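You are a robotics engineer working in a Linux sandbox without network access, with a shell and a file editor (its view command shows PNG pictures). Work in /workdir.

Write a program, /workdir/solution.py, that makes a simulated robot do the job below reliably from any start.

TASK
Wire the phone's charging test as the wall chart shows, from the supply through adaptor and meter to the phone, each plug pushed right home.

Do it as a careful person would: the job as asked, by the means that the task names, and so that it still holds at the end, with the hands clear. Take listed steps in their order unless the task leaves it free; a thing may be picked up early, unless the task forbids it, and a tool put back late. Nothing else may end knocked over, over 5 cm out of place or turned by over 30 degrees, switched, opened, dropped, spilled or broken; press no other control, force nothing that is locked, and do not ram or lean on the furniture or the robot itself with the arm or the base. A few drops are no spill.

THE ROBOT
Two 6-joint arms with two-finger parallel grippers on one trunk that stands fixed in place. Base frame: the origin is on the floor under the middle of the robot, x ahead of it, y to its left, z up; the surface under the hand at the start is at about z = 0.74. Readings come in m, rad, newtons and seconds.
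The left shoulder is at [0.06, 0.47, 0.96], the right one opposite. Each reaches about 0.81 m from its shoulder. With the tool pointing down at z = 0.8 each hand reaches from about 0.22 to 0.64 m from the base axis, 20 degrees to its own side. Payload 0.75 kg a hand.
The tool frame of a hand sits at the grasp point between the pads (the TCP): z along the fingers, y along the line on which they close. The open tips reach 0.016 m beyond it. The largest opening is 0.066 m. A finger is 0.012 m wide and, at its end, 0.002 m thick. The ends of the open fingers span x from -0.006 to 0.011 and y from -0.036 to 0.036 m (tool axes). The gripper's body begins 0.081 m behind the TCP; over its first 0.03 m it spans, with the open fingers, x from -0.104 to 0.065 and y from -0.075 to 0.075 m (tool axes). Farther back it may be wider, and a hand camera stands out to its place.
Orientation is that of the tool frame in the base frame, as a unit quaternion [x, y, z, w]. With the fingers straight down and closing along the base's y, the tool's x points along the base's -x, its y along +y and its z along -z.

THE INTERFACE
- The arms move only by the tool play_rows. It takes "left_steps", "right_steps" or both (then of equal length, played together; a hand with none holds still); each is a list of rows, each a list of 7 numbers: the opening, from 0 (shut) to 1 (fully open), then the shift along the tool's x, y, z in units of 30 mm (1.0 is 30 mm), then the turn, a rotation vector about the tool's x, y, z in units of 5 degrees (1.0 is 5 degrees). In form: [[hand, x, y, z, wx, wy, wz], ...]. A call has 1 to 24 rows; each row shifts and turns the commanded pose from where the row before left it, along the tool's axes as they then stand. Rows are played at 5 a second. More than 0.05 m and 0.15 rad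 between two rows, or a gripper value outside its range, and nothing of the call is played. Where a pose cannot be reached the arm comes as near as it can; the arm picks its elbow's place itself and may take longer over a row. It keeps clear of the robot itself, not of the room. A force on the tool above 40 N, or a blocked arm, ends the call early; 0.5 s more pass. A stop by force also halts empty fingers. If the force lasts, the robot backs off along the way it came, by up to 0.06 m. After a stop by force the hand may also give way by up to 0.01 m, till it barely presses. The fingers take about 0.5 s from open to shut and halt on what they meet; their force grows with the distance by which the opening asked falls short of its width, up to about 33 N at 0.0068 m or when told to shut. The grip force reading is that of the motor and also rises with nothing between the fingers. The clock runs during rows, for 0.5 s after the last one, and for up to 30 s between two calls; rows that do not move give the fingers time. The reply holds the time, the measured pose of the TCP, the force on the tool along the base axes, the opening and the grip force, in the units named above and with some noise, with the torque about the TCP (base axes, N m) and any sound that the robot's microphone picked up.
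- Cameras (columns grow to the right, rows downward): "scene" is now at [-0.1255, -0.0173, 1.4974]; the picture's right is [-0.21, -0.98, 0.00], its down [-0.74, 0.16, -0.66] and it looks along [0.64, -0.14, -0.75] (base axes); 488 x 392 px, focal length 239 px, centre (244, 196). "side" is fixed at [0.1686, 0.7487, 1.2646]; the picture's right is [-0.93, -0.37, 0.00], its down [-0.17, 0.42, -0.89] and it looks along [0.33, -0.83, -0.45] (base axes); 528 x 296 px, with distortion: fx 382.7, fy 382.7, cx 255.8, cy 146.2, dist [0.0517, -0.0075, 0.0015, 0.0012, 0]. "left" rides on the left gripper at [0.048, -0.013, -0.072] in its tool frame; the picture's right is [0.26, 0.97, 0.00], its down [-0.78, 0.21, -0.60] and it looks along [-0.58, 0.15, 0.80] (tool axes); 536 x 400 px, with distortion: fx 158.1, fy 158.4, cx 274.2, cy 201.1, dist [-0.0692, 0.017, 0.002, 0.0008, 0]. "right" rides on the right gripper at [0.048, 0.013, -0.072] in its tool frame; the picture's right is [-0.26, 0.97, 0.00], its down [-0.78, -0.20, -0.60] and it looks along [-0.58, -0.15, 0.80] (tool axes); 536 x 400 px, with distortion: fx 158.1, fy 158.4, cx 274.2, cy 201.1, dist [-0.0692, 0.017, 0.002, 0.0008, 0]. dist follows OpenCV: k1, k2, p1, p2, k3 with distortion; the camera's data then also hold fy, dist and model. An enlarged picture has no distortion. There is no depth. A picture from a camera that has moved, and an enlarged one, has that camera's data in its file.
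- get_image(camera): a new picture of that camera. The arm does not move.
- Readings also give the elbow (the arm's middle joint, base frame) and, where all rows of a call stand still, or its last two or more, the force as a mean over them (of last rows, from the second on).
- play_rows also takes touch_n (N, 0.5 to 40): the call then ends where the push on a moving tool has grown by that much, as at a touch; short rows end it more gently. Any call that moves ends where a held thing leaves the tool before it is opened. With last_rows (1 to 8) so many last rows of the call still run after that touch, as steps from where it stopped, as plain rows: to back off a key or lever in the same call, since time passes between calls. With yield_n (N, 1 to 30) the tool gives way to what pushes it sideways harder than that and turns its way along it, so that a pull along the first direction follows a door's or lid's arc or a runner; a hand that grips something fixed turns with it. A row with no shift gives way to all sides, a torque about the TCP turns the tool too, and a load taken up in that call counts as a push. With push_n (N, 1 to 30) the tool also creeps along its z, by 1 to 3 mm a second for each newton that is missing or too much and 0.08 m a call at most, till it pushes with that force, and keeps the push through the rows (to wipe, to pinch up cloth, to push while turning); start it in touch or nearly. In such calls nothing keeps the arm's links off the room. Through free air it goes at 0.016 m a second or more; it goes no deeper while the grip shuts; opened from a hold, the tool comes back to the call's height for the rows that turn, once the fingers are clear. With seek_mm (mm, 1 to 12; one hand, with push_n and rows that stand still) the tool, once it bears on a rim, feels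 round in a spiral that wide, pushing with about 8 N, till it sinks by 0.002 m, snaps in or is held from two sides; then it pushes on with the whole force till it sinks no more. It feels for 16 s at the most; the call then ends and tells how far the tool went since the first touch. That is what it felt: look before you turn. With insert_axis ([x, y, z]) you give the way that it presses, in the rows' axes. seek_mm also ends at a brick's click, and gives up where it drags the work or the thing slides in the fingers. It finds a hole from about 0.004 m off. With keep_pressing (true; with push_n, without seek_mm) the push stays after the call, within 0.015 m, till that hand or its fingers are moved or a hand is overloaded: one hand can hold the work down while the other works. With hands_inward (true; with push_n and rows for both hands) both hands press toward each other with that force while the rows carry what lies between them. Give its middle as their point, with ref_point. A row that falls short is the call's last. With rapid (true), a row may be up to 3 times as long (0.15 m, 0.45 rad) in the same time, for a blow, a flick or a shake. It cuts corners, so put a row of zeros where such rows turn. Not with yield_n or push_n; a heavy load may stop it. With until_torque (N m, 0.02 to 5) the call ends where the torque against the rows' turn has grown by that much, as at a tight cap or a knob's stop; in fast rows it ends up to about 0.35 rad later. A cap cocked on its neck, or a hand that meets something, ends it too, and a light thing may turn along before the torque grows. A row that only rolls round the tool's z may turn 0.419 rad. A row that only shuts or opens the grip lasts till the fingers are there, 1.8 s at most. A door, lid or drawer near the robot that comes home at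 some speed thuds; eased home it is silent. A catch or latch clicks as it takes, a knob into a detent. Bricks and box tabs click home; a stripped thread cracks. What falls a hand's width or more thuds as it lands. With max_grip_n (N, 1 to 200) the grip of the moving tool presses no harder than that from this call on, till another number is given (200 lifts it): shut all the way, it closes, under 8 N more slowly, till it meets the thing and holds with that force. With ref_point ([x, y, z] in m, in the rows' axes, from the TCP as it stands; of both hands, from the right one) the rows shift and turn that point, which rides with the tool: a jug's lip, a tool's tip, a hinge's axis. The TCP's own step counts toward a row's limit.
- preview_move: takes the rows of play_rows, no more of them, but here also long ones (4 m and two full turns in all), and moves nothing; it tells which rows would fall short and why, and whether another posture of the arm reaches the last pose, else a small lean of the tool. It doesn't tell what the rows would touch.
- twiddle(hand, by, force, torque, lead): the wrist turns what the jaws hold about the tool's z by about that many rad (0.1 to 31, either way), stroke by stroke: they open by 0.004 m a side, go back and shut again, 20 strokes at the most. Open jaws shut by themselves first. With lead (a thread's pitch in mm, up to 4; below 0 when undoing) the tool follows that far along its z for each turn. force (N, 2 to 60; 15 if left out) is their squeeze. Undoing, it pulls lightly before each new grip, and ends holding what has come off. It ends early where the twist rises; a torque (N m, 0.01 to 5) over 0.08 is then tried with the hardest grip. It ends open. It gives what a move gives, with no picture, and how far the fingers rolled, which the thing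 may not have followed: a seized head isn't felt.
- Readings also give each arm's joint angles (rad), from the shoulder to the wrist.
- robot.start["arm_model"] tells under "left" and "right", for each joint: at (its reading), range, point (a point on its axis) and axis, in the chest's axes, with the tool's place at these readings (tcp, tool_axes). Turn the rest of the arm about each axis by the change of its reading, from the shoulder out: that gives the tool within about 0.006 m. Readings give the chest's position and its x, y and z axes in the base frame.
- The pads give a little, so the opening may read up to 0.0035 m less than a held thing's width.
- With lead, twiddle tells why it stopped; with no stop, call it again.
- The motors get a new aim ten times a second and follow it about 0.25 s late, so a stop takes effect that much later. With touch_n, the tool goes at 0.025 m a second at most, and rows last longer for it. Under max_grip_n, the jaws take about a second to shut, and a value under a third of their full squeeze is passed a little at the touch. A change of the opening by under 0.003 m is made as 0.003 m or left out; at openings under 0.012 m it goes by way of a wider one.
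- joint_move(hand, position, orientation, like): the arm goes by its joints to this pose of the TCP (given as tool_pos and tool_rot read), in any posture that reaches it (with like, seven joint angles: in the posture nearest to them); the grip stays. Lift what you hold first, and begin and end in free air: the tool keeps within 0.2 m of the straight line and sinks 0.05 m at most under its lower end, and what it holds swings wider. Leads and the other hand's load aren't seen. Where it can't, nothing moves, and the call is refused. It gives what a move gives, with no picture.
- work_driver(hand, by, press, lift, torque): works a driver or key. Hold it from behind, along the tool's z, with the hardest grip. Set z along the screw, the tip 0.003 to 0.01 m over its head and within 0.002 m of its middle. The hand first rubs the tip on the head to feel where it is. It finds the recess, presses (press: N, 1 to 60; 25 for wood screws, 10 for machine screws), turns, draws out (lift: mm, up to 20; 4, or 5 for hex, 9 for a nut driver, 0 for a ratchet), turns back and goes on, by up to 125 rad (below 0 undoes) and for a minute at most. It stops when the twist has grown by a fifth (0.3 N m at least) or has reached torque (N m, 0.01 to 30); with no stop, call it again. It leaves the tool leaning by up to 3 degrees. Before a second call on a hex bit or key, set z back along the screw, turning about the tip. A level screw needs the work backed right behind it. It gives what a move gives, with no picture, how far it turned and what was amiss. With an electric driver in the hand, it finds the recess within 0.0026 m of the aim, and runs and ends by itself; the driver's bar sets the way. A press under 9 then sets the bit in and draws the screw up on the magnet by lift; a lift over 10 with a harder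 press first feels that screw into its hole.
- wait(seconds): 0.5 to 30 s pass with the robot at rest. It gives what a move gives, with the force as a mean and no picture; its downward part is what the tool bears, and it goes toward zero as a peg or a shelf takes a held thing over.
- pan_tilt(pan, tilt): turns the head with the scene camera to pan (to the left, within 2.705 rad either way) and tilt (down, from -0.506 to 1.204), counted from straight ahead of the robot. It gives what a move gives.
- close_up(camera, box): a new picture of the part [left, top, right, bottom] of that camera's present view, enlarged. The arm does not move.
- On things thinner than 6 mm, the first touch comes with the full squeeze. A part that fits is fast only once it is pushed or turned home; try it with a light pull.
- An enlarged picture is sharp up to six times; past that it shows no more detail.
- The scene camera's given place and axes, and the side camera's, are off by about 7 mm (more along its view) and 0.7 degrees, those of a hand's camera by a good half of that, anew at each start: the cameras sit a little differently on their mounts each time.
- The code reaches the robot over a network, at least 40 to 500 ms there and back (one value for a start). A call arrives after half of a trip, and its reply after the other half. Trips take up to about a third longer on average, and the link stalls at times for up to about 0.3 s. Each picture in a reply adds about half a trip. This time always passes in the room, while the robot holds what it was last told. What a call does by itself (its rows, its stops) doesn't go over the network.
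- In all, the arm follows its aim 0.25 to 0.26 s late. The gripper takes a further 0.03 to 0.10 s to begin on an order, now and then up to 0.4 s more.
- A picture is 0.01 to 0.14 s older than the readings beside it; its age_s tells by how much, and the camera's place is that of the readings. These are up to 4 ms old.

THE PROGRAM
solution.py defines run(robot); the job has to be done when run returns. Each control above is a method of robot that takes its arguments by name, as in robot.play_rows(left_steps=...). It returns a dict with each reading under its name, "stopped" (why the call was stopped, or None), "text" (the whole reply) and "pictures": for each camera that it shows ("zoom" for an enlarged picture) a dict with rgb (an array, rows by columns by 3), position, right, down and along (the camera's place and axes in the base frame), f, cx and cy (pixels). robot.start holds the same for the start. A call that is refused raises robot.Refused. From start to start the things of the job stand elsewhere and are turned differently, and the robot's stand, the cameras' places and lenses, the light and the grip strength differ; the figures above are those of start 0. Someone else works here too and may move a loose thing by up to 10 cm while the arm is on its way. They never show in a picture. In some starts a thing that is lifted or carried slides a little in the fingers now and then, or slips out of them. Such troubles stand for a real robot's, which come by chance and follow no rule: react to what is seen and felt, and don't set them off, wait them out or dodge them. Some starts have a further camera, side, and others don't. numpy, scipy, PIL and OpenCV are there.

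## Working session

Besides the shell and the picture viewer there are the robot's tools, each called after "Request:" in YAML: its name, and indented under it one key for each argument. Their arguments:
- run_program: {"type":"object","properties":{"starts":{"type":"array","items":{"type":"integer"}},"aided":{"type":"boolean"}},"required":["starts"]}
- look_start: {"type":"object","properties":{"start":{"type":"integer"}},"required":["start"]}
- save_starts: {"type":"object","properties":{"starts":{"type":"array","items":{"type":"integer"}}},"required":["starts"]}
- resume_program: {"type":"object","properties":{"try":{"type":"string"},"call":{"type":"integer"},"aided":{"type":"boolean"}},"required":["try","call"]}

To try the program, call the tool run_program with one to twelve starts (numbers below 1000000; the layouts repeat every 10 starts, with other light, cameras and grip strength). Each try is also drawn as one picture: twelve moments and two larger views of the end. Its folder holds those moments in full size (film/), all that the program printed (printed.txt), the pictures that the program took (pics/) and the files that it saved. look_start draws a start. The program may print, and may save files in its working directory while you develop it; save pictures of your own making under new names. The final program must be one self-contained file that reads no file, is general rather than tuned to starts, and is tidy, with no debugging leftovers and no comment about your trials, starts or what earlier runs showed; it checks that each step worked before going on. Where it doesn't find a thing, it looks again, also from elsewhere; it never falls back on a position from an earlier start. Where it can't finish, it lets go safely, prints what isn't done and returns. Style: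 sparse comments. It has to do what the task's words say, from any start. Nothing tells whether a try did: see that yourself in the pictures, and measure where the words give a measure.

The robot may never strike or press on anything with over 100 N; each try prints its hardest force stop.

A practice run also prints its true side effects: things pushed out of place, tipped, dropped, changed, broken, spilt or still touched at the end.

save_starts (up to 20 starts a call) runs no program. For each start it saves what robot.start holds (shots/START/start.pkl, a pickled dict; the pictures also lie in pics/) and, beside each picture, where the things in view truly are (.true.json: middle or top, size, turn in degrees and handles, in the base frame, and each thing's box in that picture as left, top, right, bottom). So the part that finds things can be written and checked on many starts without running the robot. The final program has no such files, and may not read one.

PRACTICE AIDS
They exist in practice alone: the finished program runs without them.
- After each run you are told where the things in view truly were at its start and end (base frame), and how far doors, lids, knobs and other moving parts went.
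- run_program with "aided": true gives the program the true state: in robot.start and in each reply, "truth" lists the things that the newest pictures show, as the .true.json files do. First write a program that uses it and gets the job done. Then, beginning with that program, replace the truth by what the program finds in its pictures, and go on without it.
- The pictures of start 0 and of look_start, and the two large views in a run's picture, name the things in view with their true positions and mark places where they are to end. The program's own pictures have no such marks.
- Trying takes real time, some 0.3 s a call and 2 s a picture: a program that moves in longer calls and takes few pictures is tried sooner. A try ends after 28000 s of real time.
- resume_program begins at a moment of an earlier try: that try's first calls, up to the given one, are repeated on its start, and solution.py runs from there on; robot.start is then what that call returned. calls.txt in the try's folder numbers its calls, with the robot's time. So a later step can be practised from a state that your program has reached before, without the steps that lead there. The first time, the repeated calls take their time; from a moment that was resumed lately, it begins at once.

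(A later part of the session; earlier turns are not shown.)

```bash
cd /workdir; ls -R runs/002_start0; cat runs/002_start0/calls.txt; head -c 6000 runs/002_start0/printed.txt | tail -c 3500; python3 -c "
import cv2,glob,numpy as np
f=sorted(glob.glob('runs/002_start0/pics/*zoom*.png'))
print(f)
ims=[cv2.imread(x) for x in f]
cv2.imwrite('pics/a.png',np.vstack([np.hstack(ims[:3]),np.hstack(ims[3:6])]))
"
```

```text
runs/002_start0:
calls.txt
film
film.png
pics
printed.txt
solution.py

runs/002_start0/film:
00_0s.png
01_0s.png
02_6s.png
03_6s.png
04_6s.png
05_6s.png
06_6s.png
07_6s.png
08_6s.png
09_6s.png
10_9s.png
11_9s.png

runs/002_start0/pics:
000_left.json
000_left.png
000_right.json
000_right.png
000_scene.json
000_scene.png
000_side.json
000_side.png
005_scene.json
005_scene.png
006_zoom.json
006_zoom.png
007_zoom.json
007_zoom.png
008_zoom.json
008_zoom.png
009_zoom.json
009_zoom.png
010_zoom.json
010_zoom.png
011_zoom.json
011_zoom.png
1 2.1 s joint_move
2 4.2 s joint_move
3 5.7 s pan_tilt
4 6.0 s get_image
5 6.5 s close_up
6 7.0 s close_up
7 7.5 s close_up
8 8.0 s close_up
9 8.5 s close_up
10 8.9 s close_up
ight_elbow: [0.125, -0.4151, 1.2538]
chest position: [0.0, -0.0, 0.9601]
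chest axes: [[1.0, 0.0001, 0.0], [-0.0001, 1.0, 0.0], [0.0, 0.0, 1.0]]
head pan, tilt: [-0.208, 0.855]
clock: 4.2
left_tool_pos: [0.3021, 0.4994, 1.0963]
left_tool_rot: [0.0, 1.0, -0.002, -0.005]
left_wrist_force: [7.5, -0.2, 3.5]
left_wrist_torque: [0.02, -0.2, 0.01]
left_opening: 0.0661
left_gripper_force: 0.1
left_joint angles: [-0.122, -0.367, 0.0, 1.822, 0.003, 1.698, -0.124]
left_elbow: [0.0088, 0.464, 1.261]
right_tool_pos: [0.3024, -0.5, 1.0961]
right_tool_rot: [-0.001, 1.0, 0.004, -0.006]
right_wrist_force: [7.2, -0.2, 3.5]
right_wrist_torque: [0.01, -0.21, -0.02]
right_opening: 0.0661
right_gripper_force: 0.0
right_joint angles: [-0.126, -0.365, 0.0, 1.82, 0.005, 1.698, -0.129]
right_elbow: [0.009, -0.4639, 1.2621]
chest position: [0.0, -0.0, 0.9601]
chest axes: [[1.0, -0.0001, 0.0], [0.0001, 1.0, 0.0], [0.0, 0.0, 1.0]]
head pan, tilt: [-0.208, 0.855]
clock: 5.7
left_tool_pos: [0.3018, 0.4993, 1.096]
left_tool_rot: [0.0, 1.0, -0.002, -0.005]
left_wrist_force: [6.0, 0.4, 1.7]
left_wrist_torque: [0.07, -0.18, 0.01]
left_opening: 0.0661
left_gripper_force: 0.1
left_joint angles: [-0.122, -0.367, 0.0, 1.822, 0.003, 1.698, -0.124]
left_elbow: [0.0082, 0.464, 1.261]
right_tool_pos: [0.3021, -0.5, 1.0958]
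right_tool_rot: [-0.002, 1.0, 0.004, -0.006]
right_wrist_force: [7.4, -1.2, 3.0]
right_wrist_torque: [0.02, -0.17, -0.02]
right_opening: 0.0661
right_gripper_force: 0.1
right_joint angles: [-0.126, -0.365, 0.0, 1.822, 0.005, 1.698, -0.129]
right_elbow: [0.0092, -0.4641, 1.2611]
chest position: [0.0, -0.0, 0.9601]
chest axes: [[1.0, 0.0, 0.0], [0.0, 1.0, 0.0], [0.0, 0.0, 1.0]]
head pan, tilt: [-0.002, 0.798] dict_keys(['stopped', 'text', 'clock', 'left_tool_pos', 'left_tool_rot', 'left_wrist_force', 'left_wrist_torque', 'left_opening', 'left_gripper_force', 'left_joint angles', 'left_elbow', 'right_tool_pos', 'right_tool_rot', 'right_wrist_force', 'right_wrist_torque', 'right_opening', 'right_gripper_force', 'right_joint angles', 'right_elbow', 'chest position', 'chest axes', 'head pan, tilt', 'truth', 'pictures']) dict_keys([])
3.49 times; it has an f, cx and cy of its own {'position': array([-1.2060e-01, -1.0000e-04,  1.5022e+00]), 'right': array([-9.e-04, -1.e+00,  0.e+00]), 'down': array([-7.158e-01,  6.000e-04, -6.983e-01]), 'along': array([ 6.983e-01, -6.000e-04, -7.158e-01]), 'f': 832.2, 'cx': 244.7, 'cy': 415.3, 'age_s': 0.029, 'rgb': (392, 488, 3)}
6.10 times; it has an f, cx and cy of its own {'position': array([-1.2060e-01, -1.0000e-04,  1.5022e+00]), 'right': array([-9.e-04, -1.e+00,  0.e+00]), 'down': array([-7.158e-01,  6.000e-04, -6.983e-01]), 'along': array([ 6.983e-01, -6.000e-04, -7.158e-01]), 'f': 1456.3, 'cx': 532.5, 'cy': 182.0, 'age_s': 0.039, 'rgb': (392, 488, 3)}
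6.10 times; it has an f, cx and cy of its own {'position': array([-1.2060e-01, -1.0000e-04,  1.5022e+00]), 'right': array([-9.e-04, -1.e+00,  0.e+00]), 'down': array([-7.158e-01,  6.000e-04, -6.983e-01]), 'along': array([ 6.983e-01, -6.000e-04, -7.158e-01]), 'f': 1456.3, 'cx': 317.2, 'cy': 182.0, 'age_s': 0.025, 'rgb': (392, 488, 3)}
6.10 times; it has an f, cx and cy of its own {'position': array([-1.2060e-01, -1.0000e-04,  1.5022e+00]), 'right': array([-9.e-04, -1.e+00,  0.e+00]), 'down': array([-7.158e-01,  6.000e-04, -6.983e-01]), 'along': array([ 6.983e-01, -6.000e-04, -7.158e-01]), 'f': 1456.3, 'cx': 101.3, 'cy': 182.0, 'age_s': 0.028, 'rgb': (392, 488, 3)}
6.10 times; it h['runs/002_start0/pics/006_zoom.png', 'runs/002_start0/pics/007_zoom.png', 'runs/002_start0/pics/008_zoom.png', 'runs/002_start0/pics/009_zoom.png', 'runs/002_start0/pics/010_zoom.png', 'runs/002_start0/pics/011_zoom.png']
```

View /workdir/pics/a.png

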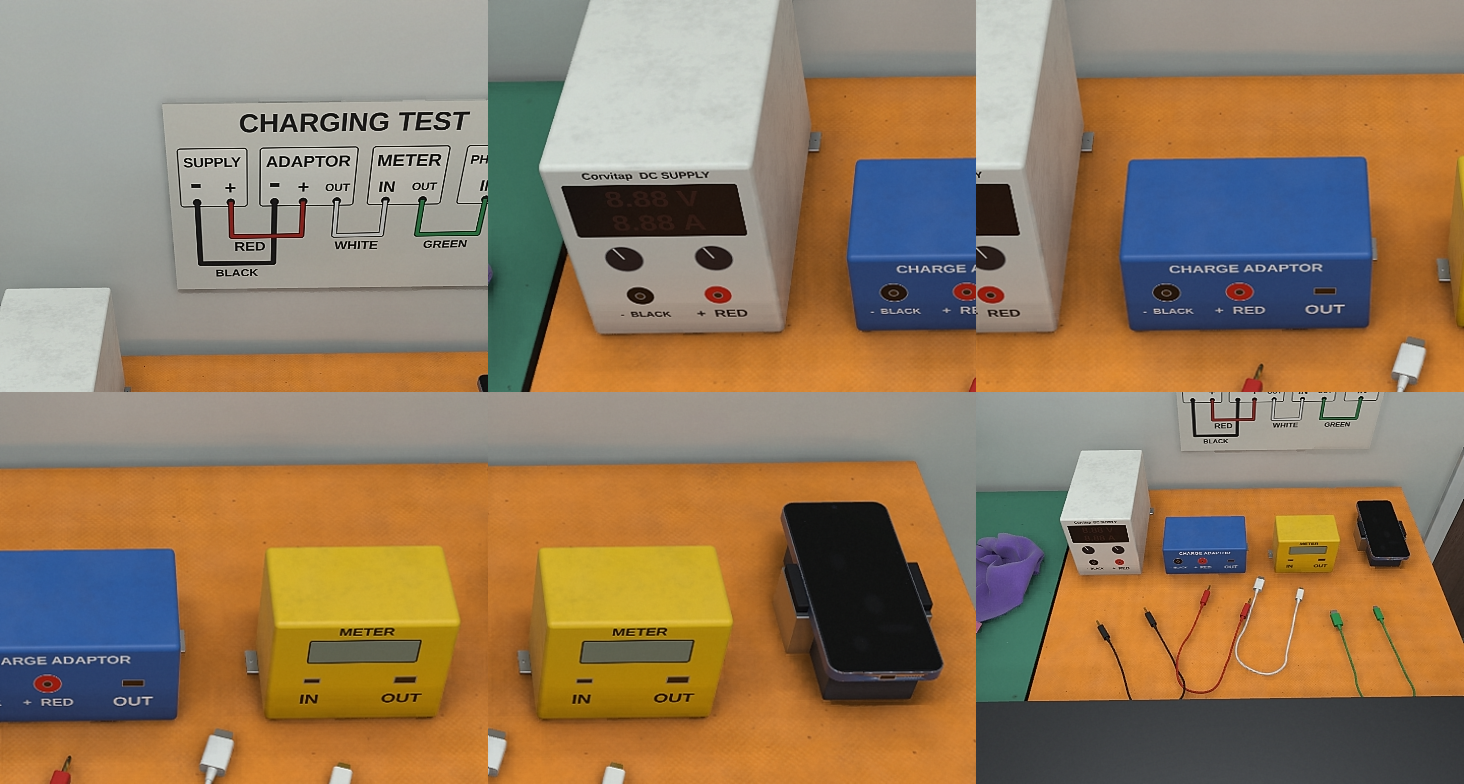

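```bash
cd /workdir; cat > solution.py <<'EOF'
import numpy as np, pickle, cv2
from scipy.spatial.transform import Rotation as Rot

def run(robot):
    s = robot.start
    r = robot.joint_move(hand='left', position=[0.25, 0.55, 1.10], orientation=[0,1,0,0])
    r = robot.joint_move(hand='right', position=[0.25, -0.55, 1.10], orientation=[0,1,0,0])
    r = robot.pan_tilt(pan=0.0, tilt=0.8)
    r = robot.get_image(camera='scene')
    p = r['pictures']['scene']
    def px(X):
        d = np.array(X)-p['position']
        z = d@p['along']
        return np.array([p['cx']+p['f']*(d@p['right'])/z, p['cy']+p['f']*(d@p['down'])/z])
    im = p['rgb'].astype(int)
    m = (im[...,2]>im[...,0]+60)&(im[...,2]>im[...,1]+25)&(im[...,1]>im[...,0]+15)
    v,u = np.nonzero(m)
    d = p['along']+(np.median(u)-p['cx'])/p['f']*p['right']+(np.median(v)-p['cy'])/p['f']*p['down']
    B = p['position']+d*(0.78-p['position'][2])/d[2]
    print(B)
    k = p['f']/238
    for X,w in [([B[0]+0.18,B[1]-0.1,0.95],70),([B[0]-0.02,B[1]+0.09,0.77],42),([B[0]-0.02,B[1]-0.24,0.77],42),([0.45,B[1]-0.07,0.74],110)]:
        c = px(X); w*=k
        r = robot.close_up(camera='scene', box=[float(c[0]-w),float(c[1]-w*0.8),float(c[0]+w),float(c[1]+w*0.8)])
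EOF
```

```text
(no output)
```

Request:
run_program:
  starts: [0,1,2,3,4,5,6,7,8,9]
  aided: true

```text
start 0: the program ran to its end; ended at 9 s after 8 calls; force stops 0; side effects: none; picture: runs/003_start0/film.png
truly, at the start (base frame, m): black lead middle [0.261, 0.118, 0.744]; black test plug middle [0.349, 0.213, 0.745], turned -56.0 degrees; black test plug middle [0.375, 0.131, 0.745], turned -60.0 degrees; red lead middle [0.298, 0.026, 0.744]; red test plug middle [0.423, 0.025, 0.745], turned -107.0 degrees; red test plug middle [0.391, -0.05, 0.745], turned -112.0 degrees; white lead middle [0.33, -0.081, 0.742]; white wide plug middle [0.448, -0.078, 0.744], turned -108.0 degrees; white narrow plug middle [0.423, -0.153, 0.744], turned -108.0 degrees; green lead middle [0.263, -0.268, 0.742]; green wide plug middle [0.367, -0.212, 0.744], turned -82.0 degrees; green narrow plug middle [0.378, -0.292, 0.744], turned -82.0 degrees
truly, at the end (base frame, m): black lead middle [0.261, 0.118, 0.744]; black test plug middle [0.349, 0.213, 0.745], turned -56.0 degrees; black test plug middle [0.375, 0.131, 0.745], turned -60.0 degrees; red lead middle [0.298, 0.026, 0.744]; red test plug middle [0.423, 0.025, 0.745], turned -107.0 degrees; red test plug middle [0.391, -0.05, 0.745], turned -112.0 degrees; white lead middle [0.33, -0.081, 0.742]; white wide plug middle [0.448, -0.078, 0.744], turned -108.0 degrees; white narrow plug middle [0.423, -0.153, 0.744], turned -108.0 degrees; green lead middle [0.263, -0.268, 0.742]; green wide plug middle [0.367, -0.212, 0.744], turned -82.0 degrees; green narrow plug middle [0.378, -0.292, 0.744], turned -82.0 degrees; pink polishing cloth middle [0.29, 0.506, 0.758], its own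 corners [[0.293, 0.425, 0.741], [0.229, 0.519, 0.741], [0.258, 0.617, 0.752], [0.335, 0.453, 0.741]], 38% lying open; purple lens cloth middle [0.493, 0.44, 0.754], its own corners [[0.519, 0.474, 0.741], [0.48, 0.554, 0.741], [0.355, 0.45, 0.757], [0.473, 0.389, 0.741]], 44% lying open
[0.54197161 0.02872673 0.78      ]

start 1: the program ran to its end; ended at 7 s after 8 calls; force stops 0; side effects: none; picture: runs/003_start1/film.png
truly, at the start (base frame, m): black lead middle [0.273, 0.124, 0.743]; black test plug middle [0.392, 0.148, 0.745], turned -98.0 degrees; black test plug middle [0.381, 0.069, 0.745], turned -98.0 degrees; red lead middle [0.361, -0.029, 0.743]; red test plug middle [0.464, 0.036, 0.745], turned -76.0 degrees; red test plug middle [0.483, -0.041, 0.745], turned -76.0 degrees; white lead middle [0.325, -0.245, 0.742]; white wide plug middle [0.424, -0.179, 0.744], turned -76.0 degrees; white narrow plug middle [0.443, -0.257, 0.744], turned -76.0 degrees; green lead middle [0.322, -0.383, 0.742]; green wide plug middle [0.43, -0.335, 0.744], turned -85.0 degrees; green narrow plug middle [0.436, -0.414, 0.744], turned -85.0 degrees; purple lens cloth middle [0.543, 0.39, 0.754], its own corners [[0.569, 0.424, 0.741], [0.53, 0.504, 0.741], [0.405, 0.4, 0.757], [0.523, 0.339, 0.741]], 44% lying open
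truly, at the end (base frame, m): black lead middle [0.273, 0.124, 0.743]; black test plug middle [0.392, 0.148, 0.745], turned -98.0 degrees; black test plug middle [0.381, 0.069, 0.745], turned -98.0 degrees; red lead middle [0.361, -0.029, 0.743]; red test plug middle [0.464, 0.036, 0.745], turned -76.0 degrees; red test plug middle [0.483, -0.041, 0.745], turned -76.0 degrees; white lead middle [0.325, -0.245, 0.742]; white wide plug middle [0.424, -0.179, 0.744], turned -76.0 degrees; white narrow plug middle [0.443, -0.257, 0.744], turned -76.0 degrees; green lead middle [0.322, -0.383, 0.742]; green wide plug middle [0.43, -0.335, 0.744], turned -85.0 degrees; green narrow plug middle [0.436, -0.414, 0.744], turned -85.0 degrees; pink polishing cloth middle [0.34, 0.456, 0.758], its own corners [[0.343, 0.375, 0.741], [0.279, 0.469, 0.741], [0.308, 0.567, 0.752], [0.385, 0.403, 0.741]], 38% lying open
[ 0.58144129 -0.01651178  0.78      ]

start 2: the program ran to its end; ended at 8 s after 8 calls; force stops 0; side effects: none; picture: runs/003_start2/film.png
truly, at the start (base frame, m): black lead middle [0.316, 0.26, 0.743]; black test plug middle [0.417, 0.329, 0.745], turned -74.0 degrees; black test plug middle [0.437, 0.252, 0.745], turned -77.0 degrees; red lead middle [0.319, 0.166, 0.744]; red test plug middle [0.441, 0.178, 0.745], turned -102.0 degrees; red test plug middle [0.42, 0.1, 0.745], turned -108.0 degrees; white lead middle [0.371, 0.063, 0.742]; white wide plug middle [0.489, 0.074, 0.744], turned -103.0 degrees; white narrow plug middle [0.468, -0.003, 0.744], turned -104.0 degrees; green lead middle [0.38, -0.149, 0.742]; green wide plug middle [0.486, -0.097, 0.744], turned -84.0 degrees; green narrow plug middle [0.494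, -0.177, 0.744], turned -84.0 degrees
truly, at the end (base frame, m): black lead middle [0.316, 0.26, 0.743]; black test plug middle [0.417, 0.329, 0.745], turned -74.0 degrees; black test plug middle [0.437, 0.252, 0.745], turned -77.0 degrees; red lead middle [0.319, 0.166, 0.744]; red test plug middle [0.441, 0.178, 0.745], turned -102.0 degrees; red test plug middle [0.42, 0.1, 0.745], turned -108.0 degrees; white lead middle [0.371, 0.063, 0.742]; white wide plug middle [0.489, 0.074, 0.744], turned -103.0 degrees; white narrow plug middle [0.468, -0.003, 0.744], turned -104.0 degrees; green lead middle [0.38, -0.149, 0.742]; green wide plug middle [0.486, -0.097, 0.744], turned -84.0 degrees; green narrow plug middle [0.494, -0.177, 0.744], turned -84.0 degrees; pink polishing cloth middle [0.339, 0.656, 0.758], its own corners [[0.343, 0.576, 0.741], [0.279, 0.67, 0.741], [0.308, 0.767, 0.752], [0.385, 0.603, 0.741]], 38% lying open
[0.58450941 0.19912226 0.78      ]

start 3: the program ran to its end; ended at 6 s after 8 calls; force stops 0; side effects: none; picture: runs/003_start3/film.png
truly, at the start (base frame, m): black lead middle [0.251, 0.127, 0.743]; black test plug middle [0.329, 0.22, 0.745], turned -59.0 degrees; black test plug middle [0.37, 0.151, 0.745], turned -59.0 degrees; red lead middle [0.341, 0.048, 0.744]; red test plug middle [0.443, 0.116, 0.745], turned -75.0 degrees; red test plug middle [0.463, 0.039, 0.745], turned -75.0 degrees; white lead middle [0.27, -0.028, 0.743]; white wide plug middle [0.388, -0.023, 0.745], turned -107.0 degrees; white narrow plug middle [0.364, -0.099, 0.744], turned -108.0 degrees; green lead middle [0.365, -0.315, 0.742]; green wide plug middle [0.473, -0.266, 0.744], turned -86.0 degrees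; green narrow plug middle [0.478, -0.346, 0.744], turned -86.0 degrees
truly, at the end (base frame, m): black lead middle [0.251, 0.127, 0.743]; black test plug middle [0.329, 0.22, 0.745], turned -59.0 degrees; black test plug middle [0.37, 0.151, 0.745], turned -59.0 degrees; red lead middle [0.341, 0.048, 0.744]; red test plug middle [0.443, 0.116, 0.745], turned -75.0 degrees; red test plug middle [0.463, 0.039, 0.745], turned -75.0 degrees; white lead middle [0.27, -0.028, 0.743]; white wide plug middle [0.388, -0.023, 0.745], turned -107.0 degrees; white narrow plug middle [0.364, -0.099, 0.744], turned -108.0 degrees; green lead middle [0.365, -0.315, 0.742]; green wide plug middle [0.473, -0.266, 0.744], turned -86.0 degrees; green narrow plug middle [0.478, -0.346, 0.744], turned -86.0 degrees; pink polishing cloth middle [0.34, 0.556, 0.758], its own corners [[0.343, 0.475, 0.741], [0.279, 0.569, 0.741], [0.308, 0.667, 0.752], [0.385, 0.503, 0.741]], 38% lying open
[0.59892519 0.08458524 0.78      ]

start 4: the program ran to its end; ended at 7 s after 8 calls; force stops 0; side effects: none; picture: runs/003_start4/film.png
truly, at the start (base frame, m): black lead middle [0.281, 0.27, 0.743]; black test plug middle [0.402, 0.276, 0.745], turned -106.0 degrees; black test plug middle [0.38, 0.199, 0.746], turned -106.0 degrees; red lead middle [0.382, 0.18, 0.743]; red test plug middle [0.494, 0.244, 0.745], turned -110.0 degrees; red test plug middle [0.466, 0.169, 0.745], turned -110.0 degrees; white lead middle [0.327, -0.005, 0.742]; white wide plug middle [0.44, -0.041, 0.744], turned -127.0 degrees; white narrow plug middle [0.391, -0.104, 0.744], turned -127.0 degrees; green lead middle [0.326, -0.286, 0.742]; green wide plug middle [0.441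, -0.256, 0.744], turned -95.0 degrees; green narrow plug middle [0.433, -0.335, 0.744], turned -95.0 degrees
truly, at the end (base frame, m): black lead middle [0.281, 0.27, 0.743]; black test plug middle [0.402, 0.276, 0.745], turned -106.0 degrees; black test plug middle [0.38, 0.199, 0.746], turned -106.0 degrees; red lead middle [0.382, 0.18, 0.743]; red test plug middle [0.494, 0.244, 0.745], turned -110.0 degrees; red test plug middle [0.466, 0.169, 0.745], turned -110.0 degrees; white lead middle [0.327, -0.005, 0.742]; white wide plug middle [0.44, -0.041, 0.744], turned -127.0 degrees; white narrow plug middle [0.391, -0.104, 0.744], turned -127.0 degrees; green lead middle [0.326, -0.286, 0.742]; green wide plug middle [0.441, -0.256, 0.744], turned -95.0 degrees; green narrow plug middle [0.433, -0.335, 0.744], turned -95.0 degrees; pink polishing cloth middle [0.339, 0.556, 0.758], its own corners [[0.343, 0.476, 0.741], [0.279, 0.57, 0.741], [0.308, 0.667, 0.752], [0.385, 0.503, 0.741]], 38% lying open
[0.57419699 0.08622827 0.78      ]

start 5: the program ran to its end; ended at 8 s after 8 calls; force stops 0; side effects: none; picture: runs/003_start5/film.png
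truly, at the start (base frame, m): black lead middle [0.254, 0.143, 0.743]; black test plug middle [0.375, 0.16, 0.745], turned -101.0 degrees; black test plug middle [0.359, 0.081, 0.745], turned -101.0 degrees; red lead middle [0.343, 0.041, 0.744]; red test plug middle [0.459, 0.067, 0.745], turned -94.0 degrees; red test plug middle [0.453, -0.013, 0.745], turned -94.0 degrees; white lead middle [0.338, -0.167, 0.743]; white wide plug middle [0.414, -0.074, 0.744], turned -60.0 degrees; white narrow plug middle [0.451, -0.145, 0.744], turned -60.0 degrees; green lead middle [0.386, -0.232, 0.743]; green wide plug middle [0.505, -0.232, 0.744], turned -110.0 degrees; green narrow plug middle [0.478, -0.307, 0.744], turned -110.0 degrees
truly, at the end (base frame, m): black lead middle [0.254, 0.143, 0.743]; black test plug middle [0.375, 0.16, 0.745], turned -101.0 degrees; black test plug middle [0.359, 0.081, 0.745], turned -101.0 degrees; red lead middle [0.343, 0.041, 0.744]; red test plug middle [0.459, 0.067, 0.745], turned -94.0 degrees; red test plug middle [0.453, -0.013, 0.745], turned -94.0 degrees; white lead middle [0.338, -0.167, 0.743]; white wide plug middle [0.414, -0.074, 0.744], turned -60.0 degrees; white narrow plug middle [0.451, -0.145, 0.744], turned -60.0 degrees; green lead middle [0.386, -0.232, 0.743]; green wide plug middle [0.505, -0.232, 0.744], turned -110.0 degrees; green narrow plug middle [0.478, -0.307, 0.744], turned -110.0 degrees; pink polishing cloth middle [0.339, 0.556, 0.758], its own corners [[0.343, 0.476, 0.741], [0.279, 0.57, 0.741], [0.308, 0.667, 0.752], [0.385, 0.503, 0.741]], 38% lying open
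[0.60692699 0.07673388 0.78      ]

start 6: the program ran to its end; ended at 6 s after 8 calls; force stops 0; side effects: none; picture: runs/003_start6/film.png
truly, at the start (base frame, m): black lead middle [0.281, 0.224, 0.743]; black test plug middle [0.354, 0.321, 0.745], turned -56.0 degrees; black test plug middle [0.399, 0.254, 0.745], turned -56.0 degrees; red lead middle [0.292, 0.092, 0.743]; red test plug middle [0.363, 0.191, 0.745], turned -54.0 degrees; red test plug middle [0.41, 0.126, 0.745], turned -58.0 degrees; white lead middle [0.296, -0.016, 0.742]; white wide plug middle [0.377, 0.062, 0.744], turned -63.0 degrees; white narrow plug middle [0.415, 0.005, 0.744], turned -67.0 degrees; green lead middle [0.255, -0.158, 0.742]; green wide plug middle [0.371, -0.182, 0.744], turned -122.0 degrees; green narrow plug middle [0.329, -0.25, 0.744], turned -122.0 degrees; purple lens cloth middle [0.493, 0.54, 0.754], its own corners [[0.519, 0.574, 0.741], [0.48, 0.654, 0.741], [0.355, 0.55, 0.757], [0.473, 0.489, 0.741]], 44% lying open
truly, at the end (base frame, m): black lead middle [0.281, 0.224, 0.743]; black test plug middle [0.354, 0.321, 0.745], turned -56.0 degrees; black test plug middle [0.399, 0.254, 0.745], turned -56.0 degrees; red lead middle [0.292, 0.092, 0.743]; red test plug middle [0.363, 0.191, 0.745], turned -54.0 degrees; red test plug middle [0.41, 0.126, 0.745], turned -58.0 degrees; white lead middle [0.296, -0.016, 0.742]; white wide plug middle [0.377, 0.062, 0.744], turned -63.0 degrees; white narrow plug middle [0.415, 0.005, 0.744], turned -67.0 degrees; green lead middle [0.255, -0.158, 0.742]; green wide plug middle [0.371, -0.182, 0.744], turned -122.0 degrees; green narrow plug middle [0.329, -0.25,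 0.744], turned -122.0 degrees; pink polishing cloth middle [0.29, 0.606, 0.758], its own corners [[0.293, 0.525, 0.741], [0.229, 0.619, 0.741], [0.258, 0.717, 0.752], [0.335, 0.553, 0.741]], 38% lying open; purple lens cloth middle [0.493, 0.54, 0.754], its own corners [[0.519, 0.574, 0.741], [0.48, 0.654, 0.741], [0.355, 0.55, 0.757], [0.473, 0.489, 0.741]], 44% lying open
[0.54085872 0.12583329 0.78      ]

start 7: the program ran to its end; ended at 6 s after 8 calls; force stops 0; side effects: none; picture: runs/003_start7/film.png
truly, at the start (base frame, m): black lead middle [0.257, 0.297, 0.743]; black test plug middle [0.358, 0.365, 0.745], turned -75.0 degrees; black test plug middle [0.378, 0.288, 0.745], turned -75.0 degrees; red lead middle [0.361, 0.116, 0.743]; red test plug middle [0.467, 0.176, 0.745], turned -79.0 degrees; red test plug middle [0.482, 0.098, 0.745], turned -79.0 degrees; white lead middle [0.281, 0.061, 0.743]; white wide plug middle [0.392, 0.103, 0.745], turned -89.0 degrees; white narrow plug middle [0.393, 0.023, 0.744], turned -89.0 degrees; green lead middle [0.353, -0.055, 0.742]; green wide plug middle [0.472, -0.061, 0.744], turned -113.0 degrees; green narrow plug middle [0.44, -0.134, 0.744], turned -113.0 degrees; purple lens cloth middle [0.543, 0.59, 0.754], its own corners [[0.569, 0.624, 0.741], [0.53, 0.704, 0.741], [0.405, 0.6, 0.757], [0.523, 0.539, 0.741]], 44% lying open; pink polishing cloth middle [0.34, 0.656, 0.758], its own corners [[0.343, 0.575, 0.741], [0.279, 0.669, 0.741], [0.308, 0.767, 0.752], [0.385, 0.603, 0.741]], 38% lying open
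truly, at the end (base frame, m): black lead middle [0.257, 0.297, 0.743]; black test plug middle [0.358, 0.365, 0.745], turned -75.0 degrees; black test plug middle [0.378, 0.288, 0.745], turned -75.0 degrees; red lead middle [0.361, 0.116, 0.743]; red test plug middle [0.467, 0.176, 0.745], turned -79.0 degrees; red test plug middle [0.482, 0.098, 0.745], turned -79.0 degrees; white lead middle [0.281, 0.061, 0.743]; white wide plug middle [0.392, 0.103, 0.745], turned -89.0 degrees; white narrow plug middle [0.393, 0.023, 0.744], turned -89.0 degrees; green lead middle [0.353, -0.055, 0.742]; green wide plug middle [0.472, -0.061, 0.744], turned -113.0 degrees; green narrow plug middle [0.44, -0.134, 0.744], turned -113.0 degrees; pink polishing cloth middle [0.34, 0.656, 0.758], its own corners [[0.343, 0.575, 0.741], [0.279, 0.669, 0.741], [0.308, 0.767, 0.752], [0.385, 0.603, 0.741]], 38% lying open
[0.59028815 0.18435777 0.78      ]

start 8: the program ran to its end; ended at 7 s after 8 calls; force stops 0; side effects: none; picture: runs/003_start8/film.png
truly, at the start (base frame, m): black lead middle [0.255, 0.072, 0.743]; black test plug middle [0.37, 0.113, 0.745], turned -89.0 degrees; black test plug middle [0.371, 0.033, 0.745], turned -89.0 degrees; red lead middle [0.3, -0.11, 0.743]; red test plug middle [0.389, -0.027, 0.745], turned -64.0 degrees; red test plug middle [0.423, -0.102, 0.746], turned -75.0 degrees; white lead middle [0.29, -0.137, 0.743]; white wide plug middle [0.407, -0.165, 0.744], turned -124.0 degrees; white narrow plug middle [0.36, -0.23, 0.744], turned -123.0 degrees; green lead middle [0.389, -0.458, 0.742]; green wide plug middle [0.474, -0.375, 0.744], turned -65.0 degrees; green narrow plug middle [0.507, -0.448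, 0.744], turned -65.0 degrees
truly, at the end (base frame, m): black lead middle [0.255, 0.072, 0.743]; black test plug middle [0.37, 0.113, 0.745], turned -89.0 degrees; black test plug middle [0.371, 0.033, 0.745], turned -89.0 degrees; red lead middle [0.3, -0.11, 0.743]; red test plug middle [0.389, -0.027, 0.745], turned -64.0 degrees; red test plug middle [0.423, -0.102, 0.746], turned -75.0 degrees; white lead middle [0.29, -0.137, 0.743]; white wide plug middle [0.407, -0.165, 0.744], turned -124.0 degrees; white narrow plug middle [0.36, -0.23, 0.744], turned -123.0 degrees; green lead middle [0.389, -0.458, 0.742]; green wide plug middle [0.474, -0.375, 0.744], turned -65.0 degrees; green narrow plug middle [0.507, -0.448, 0.744], turned -65.0 degrees; pink polishing cloth middle [0.34, 0.456, 0.758], its own corners [[0.343, 0.375, 0.741], [0.279, 0.469, 0.741], [0.308, 0.567, 0.752], [0.385, 0.403, 0.741]], 38% lying open
[ 0.59092965 -0.01692647  0.78      ]

start 9: the program ran to its end; ended at 6 s after 8 calls; force stops 0; side effects: none; picture: runs/003_start9/film.png
truly, at the start (base frame, m): black lead middle [0.293, 0.303, 0.743]; black test plug middle [0.387, 0.381, 0.745], turned -70.0 degrees; black test plug middle [0.415, 0.305, 0.745], turned -70.0 degrees; red lead middle [0.335, 0.111, 0.743]; red test plug middle [0.43, 0.188, 0.745], turned -70.0 degrees; red test plug middle [0.457, 0.112, 0.745], turned -70.0 degrees; white lead middle [0.265, -0.002, 0.742]; white wide plug middle [0.375, 0.041, 0.744], turned -89.0 degrees; white narrow plug middle [0.376, -0.039, 0.744], turned -89.0 degrees; green lead middle [0.341, -0.038, 0.743]; green wide plug middle [0.46, -0.034, 0.744], turned -107.0 degrees; green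 narrow plug middle [0.435, -0.11, 0.744], turned -107.0 degrees; purple lens cloth middle [0.543, 0.59, 0.754], its own corners [[0.569, 0.624, 0.741], [0.53, 0.704, 0.741], [0.405, 0.6, 0.757], [0.523, 0.539, 0.741]], 44% lying open; pink polishing cloth middle [0.34, 0.656, 0.758], its own corners [[0.343, 0.575, 0.741], [0.279, 0.669, 0.741], [0.308, 0.767, 0.752], [0.385, 0.603, 0.741]], 38% lying open
truly, at the end (base frame, m): black lead middle [0.293, 0.303, 0.743]; black test plug middle [0.387, 0.381, 0.745], turned -70.0 degrees; black test plug middle [0.415, 0.305, 0.745], turned -70.0 degrees; red lead middle [0.335, 0.111, 0.743]; red test plug middle [0.43, 0.188, 0.745], turned -70.0 degrees; red test plug middle [0.457, 0.112, 0.745], turned -70.0 degrees; white lead middle [0.265, -0.002, 0.742]; white wide plug middle [0.375, 0.041, 0.744], turned -89.0 degrees; white narrow plug middle [0.376, -0.039, 0.744], turned -89.0 degrees; green lead middle [0.341, -0.038, 0.743]; green wide plug middle [0.46, -0.034, 0.744], turned -107.0 degrees; green narrow plug middle [0.435, -0.11, 0.744], turned -107.0 degrees; pink polishing cloth middle [0.34, 0.656, 0.758], its own corners [[0.343, 0.575, 0.741], [0.279, 0.669, 0.741], [0.308, 0.767, 0.752], [0.385, 0.603, 0.741]], 38% lying open
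[0.59627272 0.18049641 0.78      ]
```

```bash
cd /workdir; python3 -c "
import cv2,glob,numpy as np
for k,ss in enumerate([(0,1,2,3),(4,5,6),(7,8,9)]):
    rows=[]
    for s in ss:
        f=sorted(glob.glob(f'runs/003_start{s}/pics/*zoom*.png'))
        rows.append(np.hstack([cv2.imread(x) for x in f]))
    cv2.imwrite(f'pics/b{k}.png',np.vstack(rows))
"
```

```text
(no output)
```

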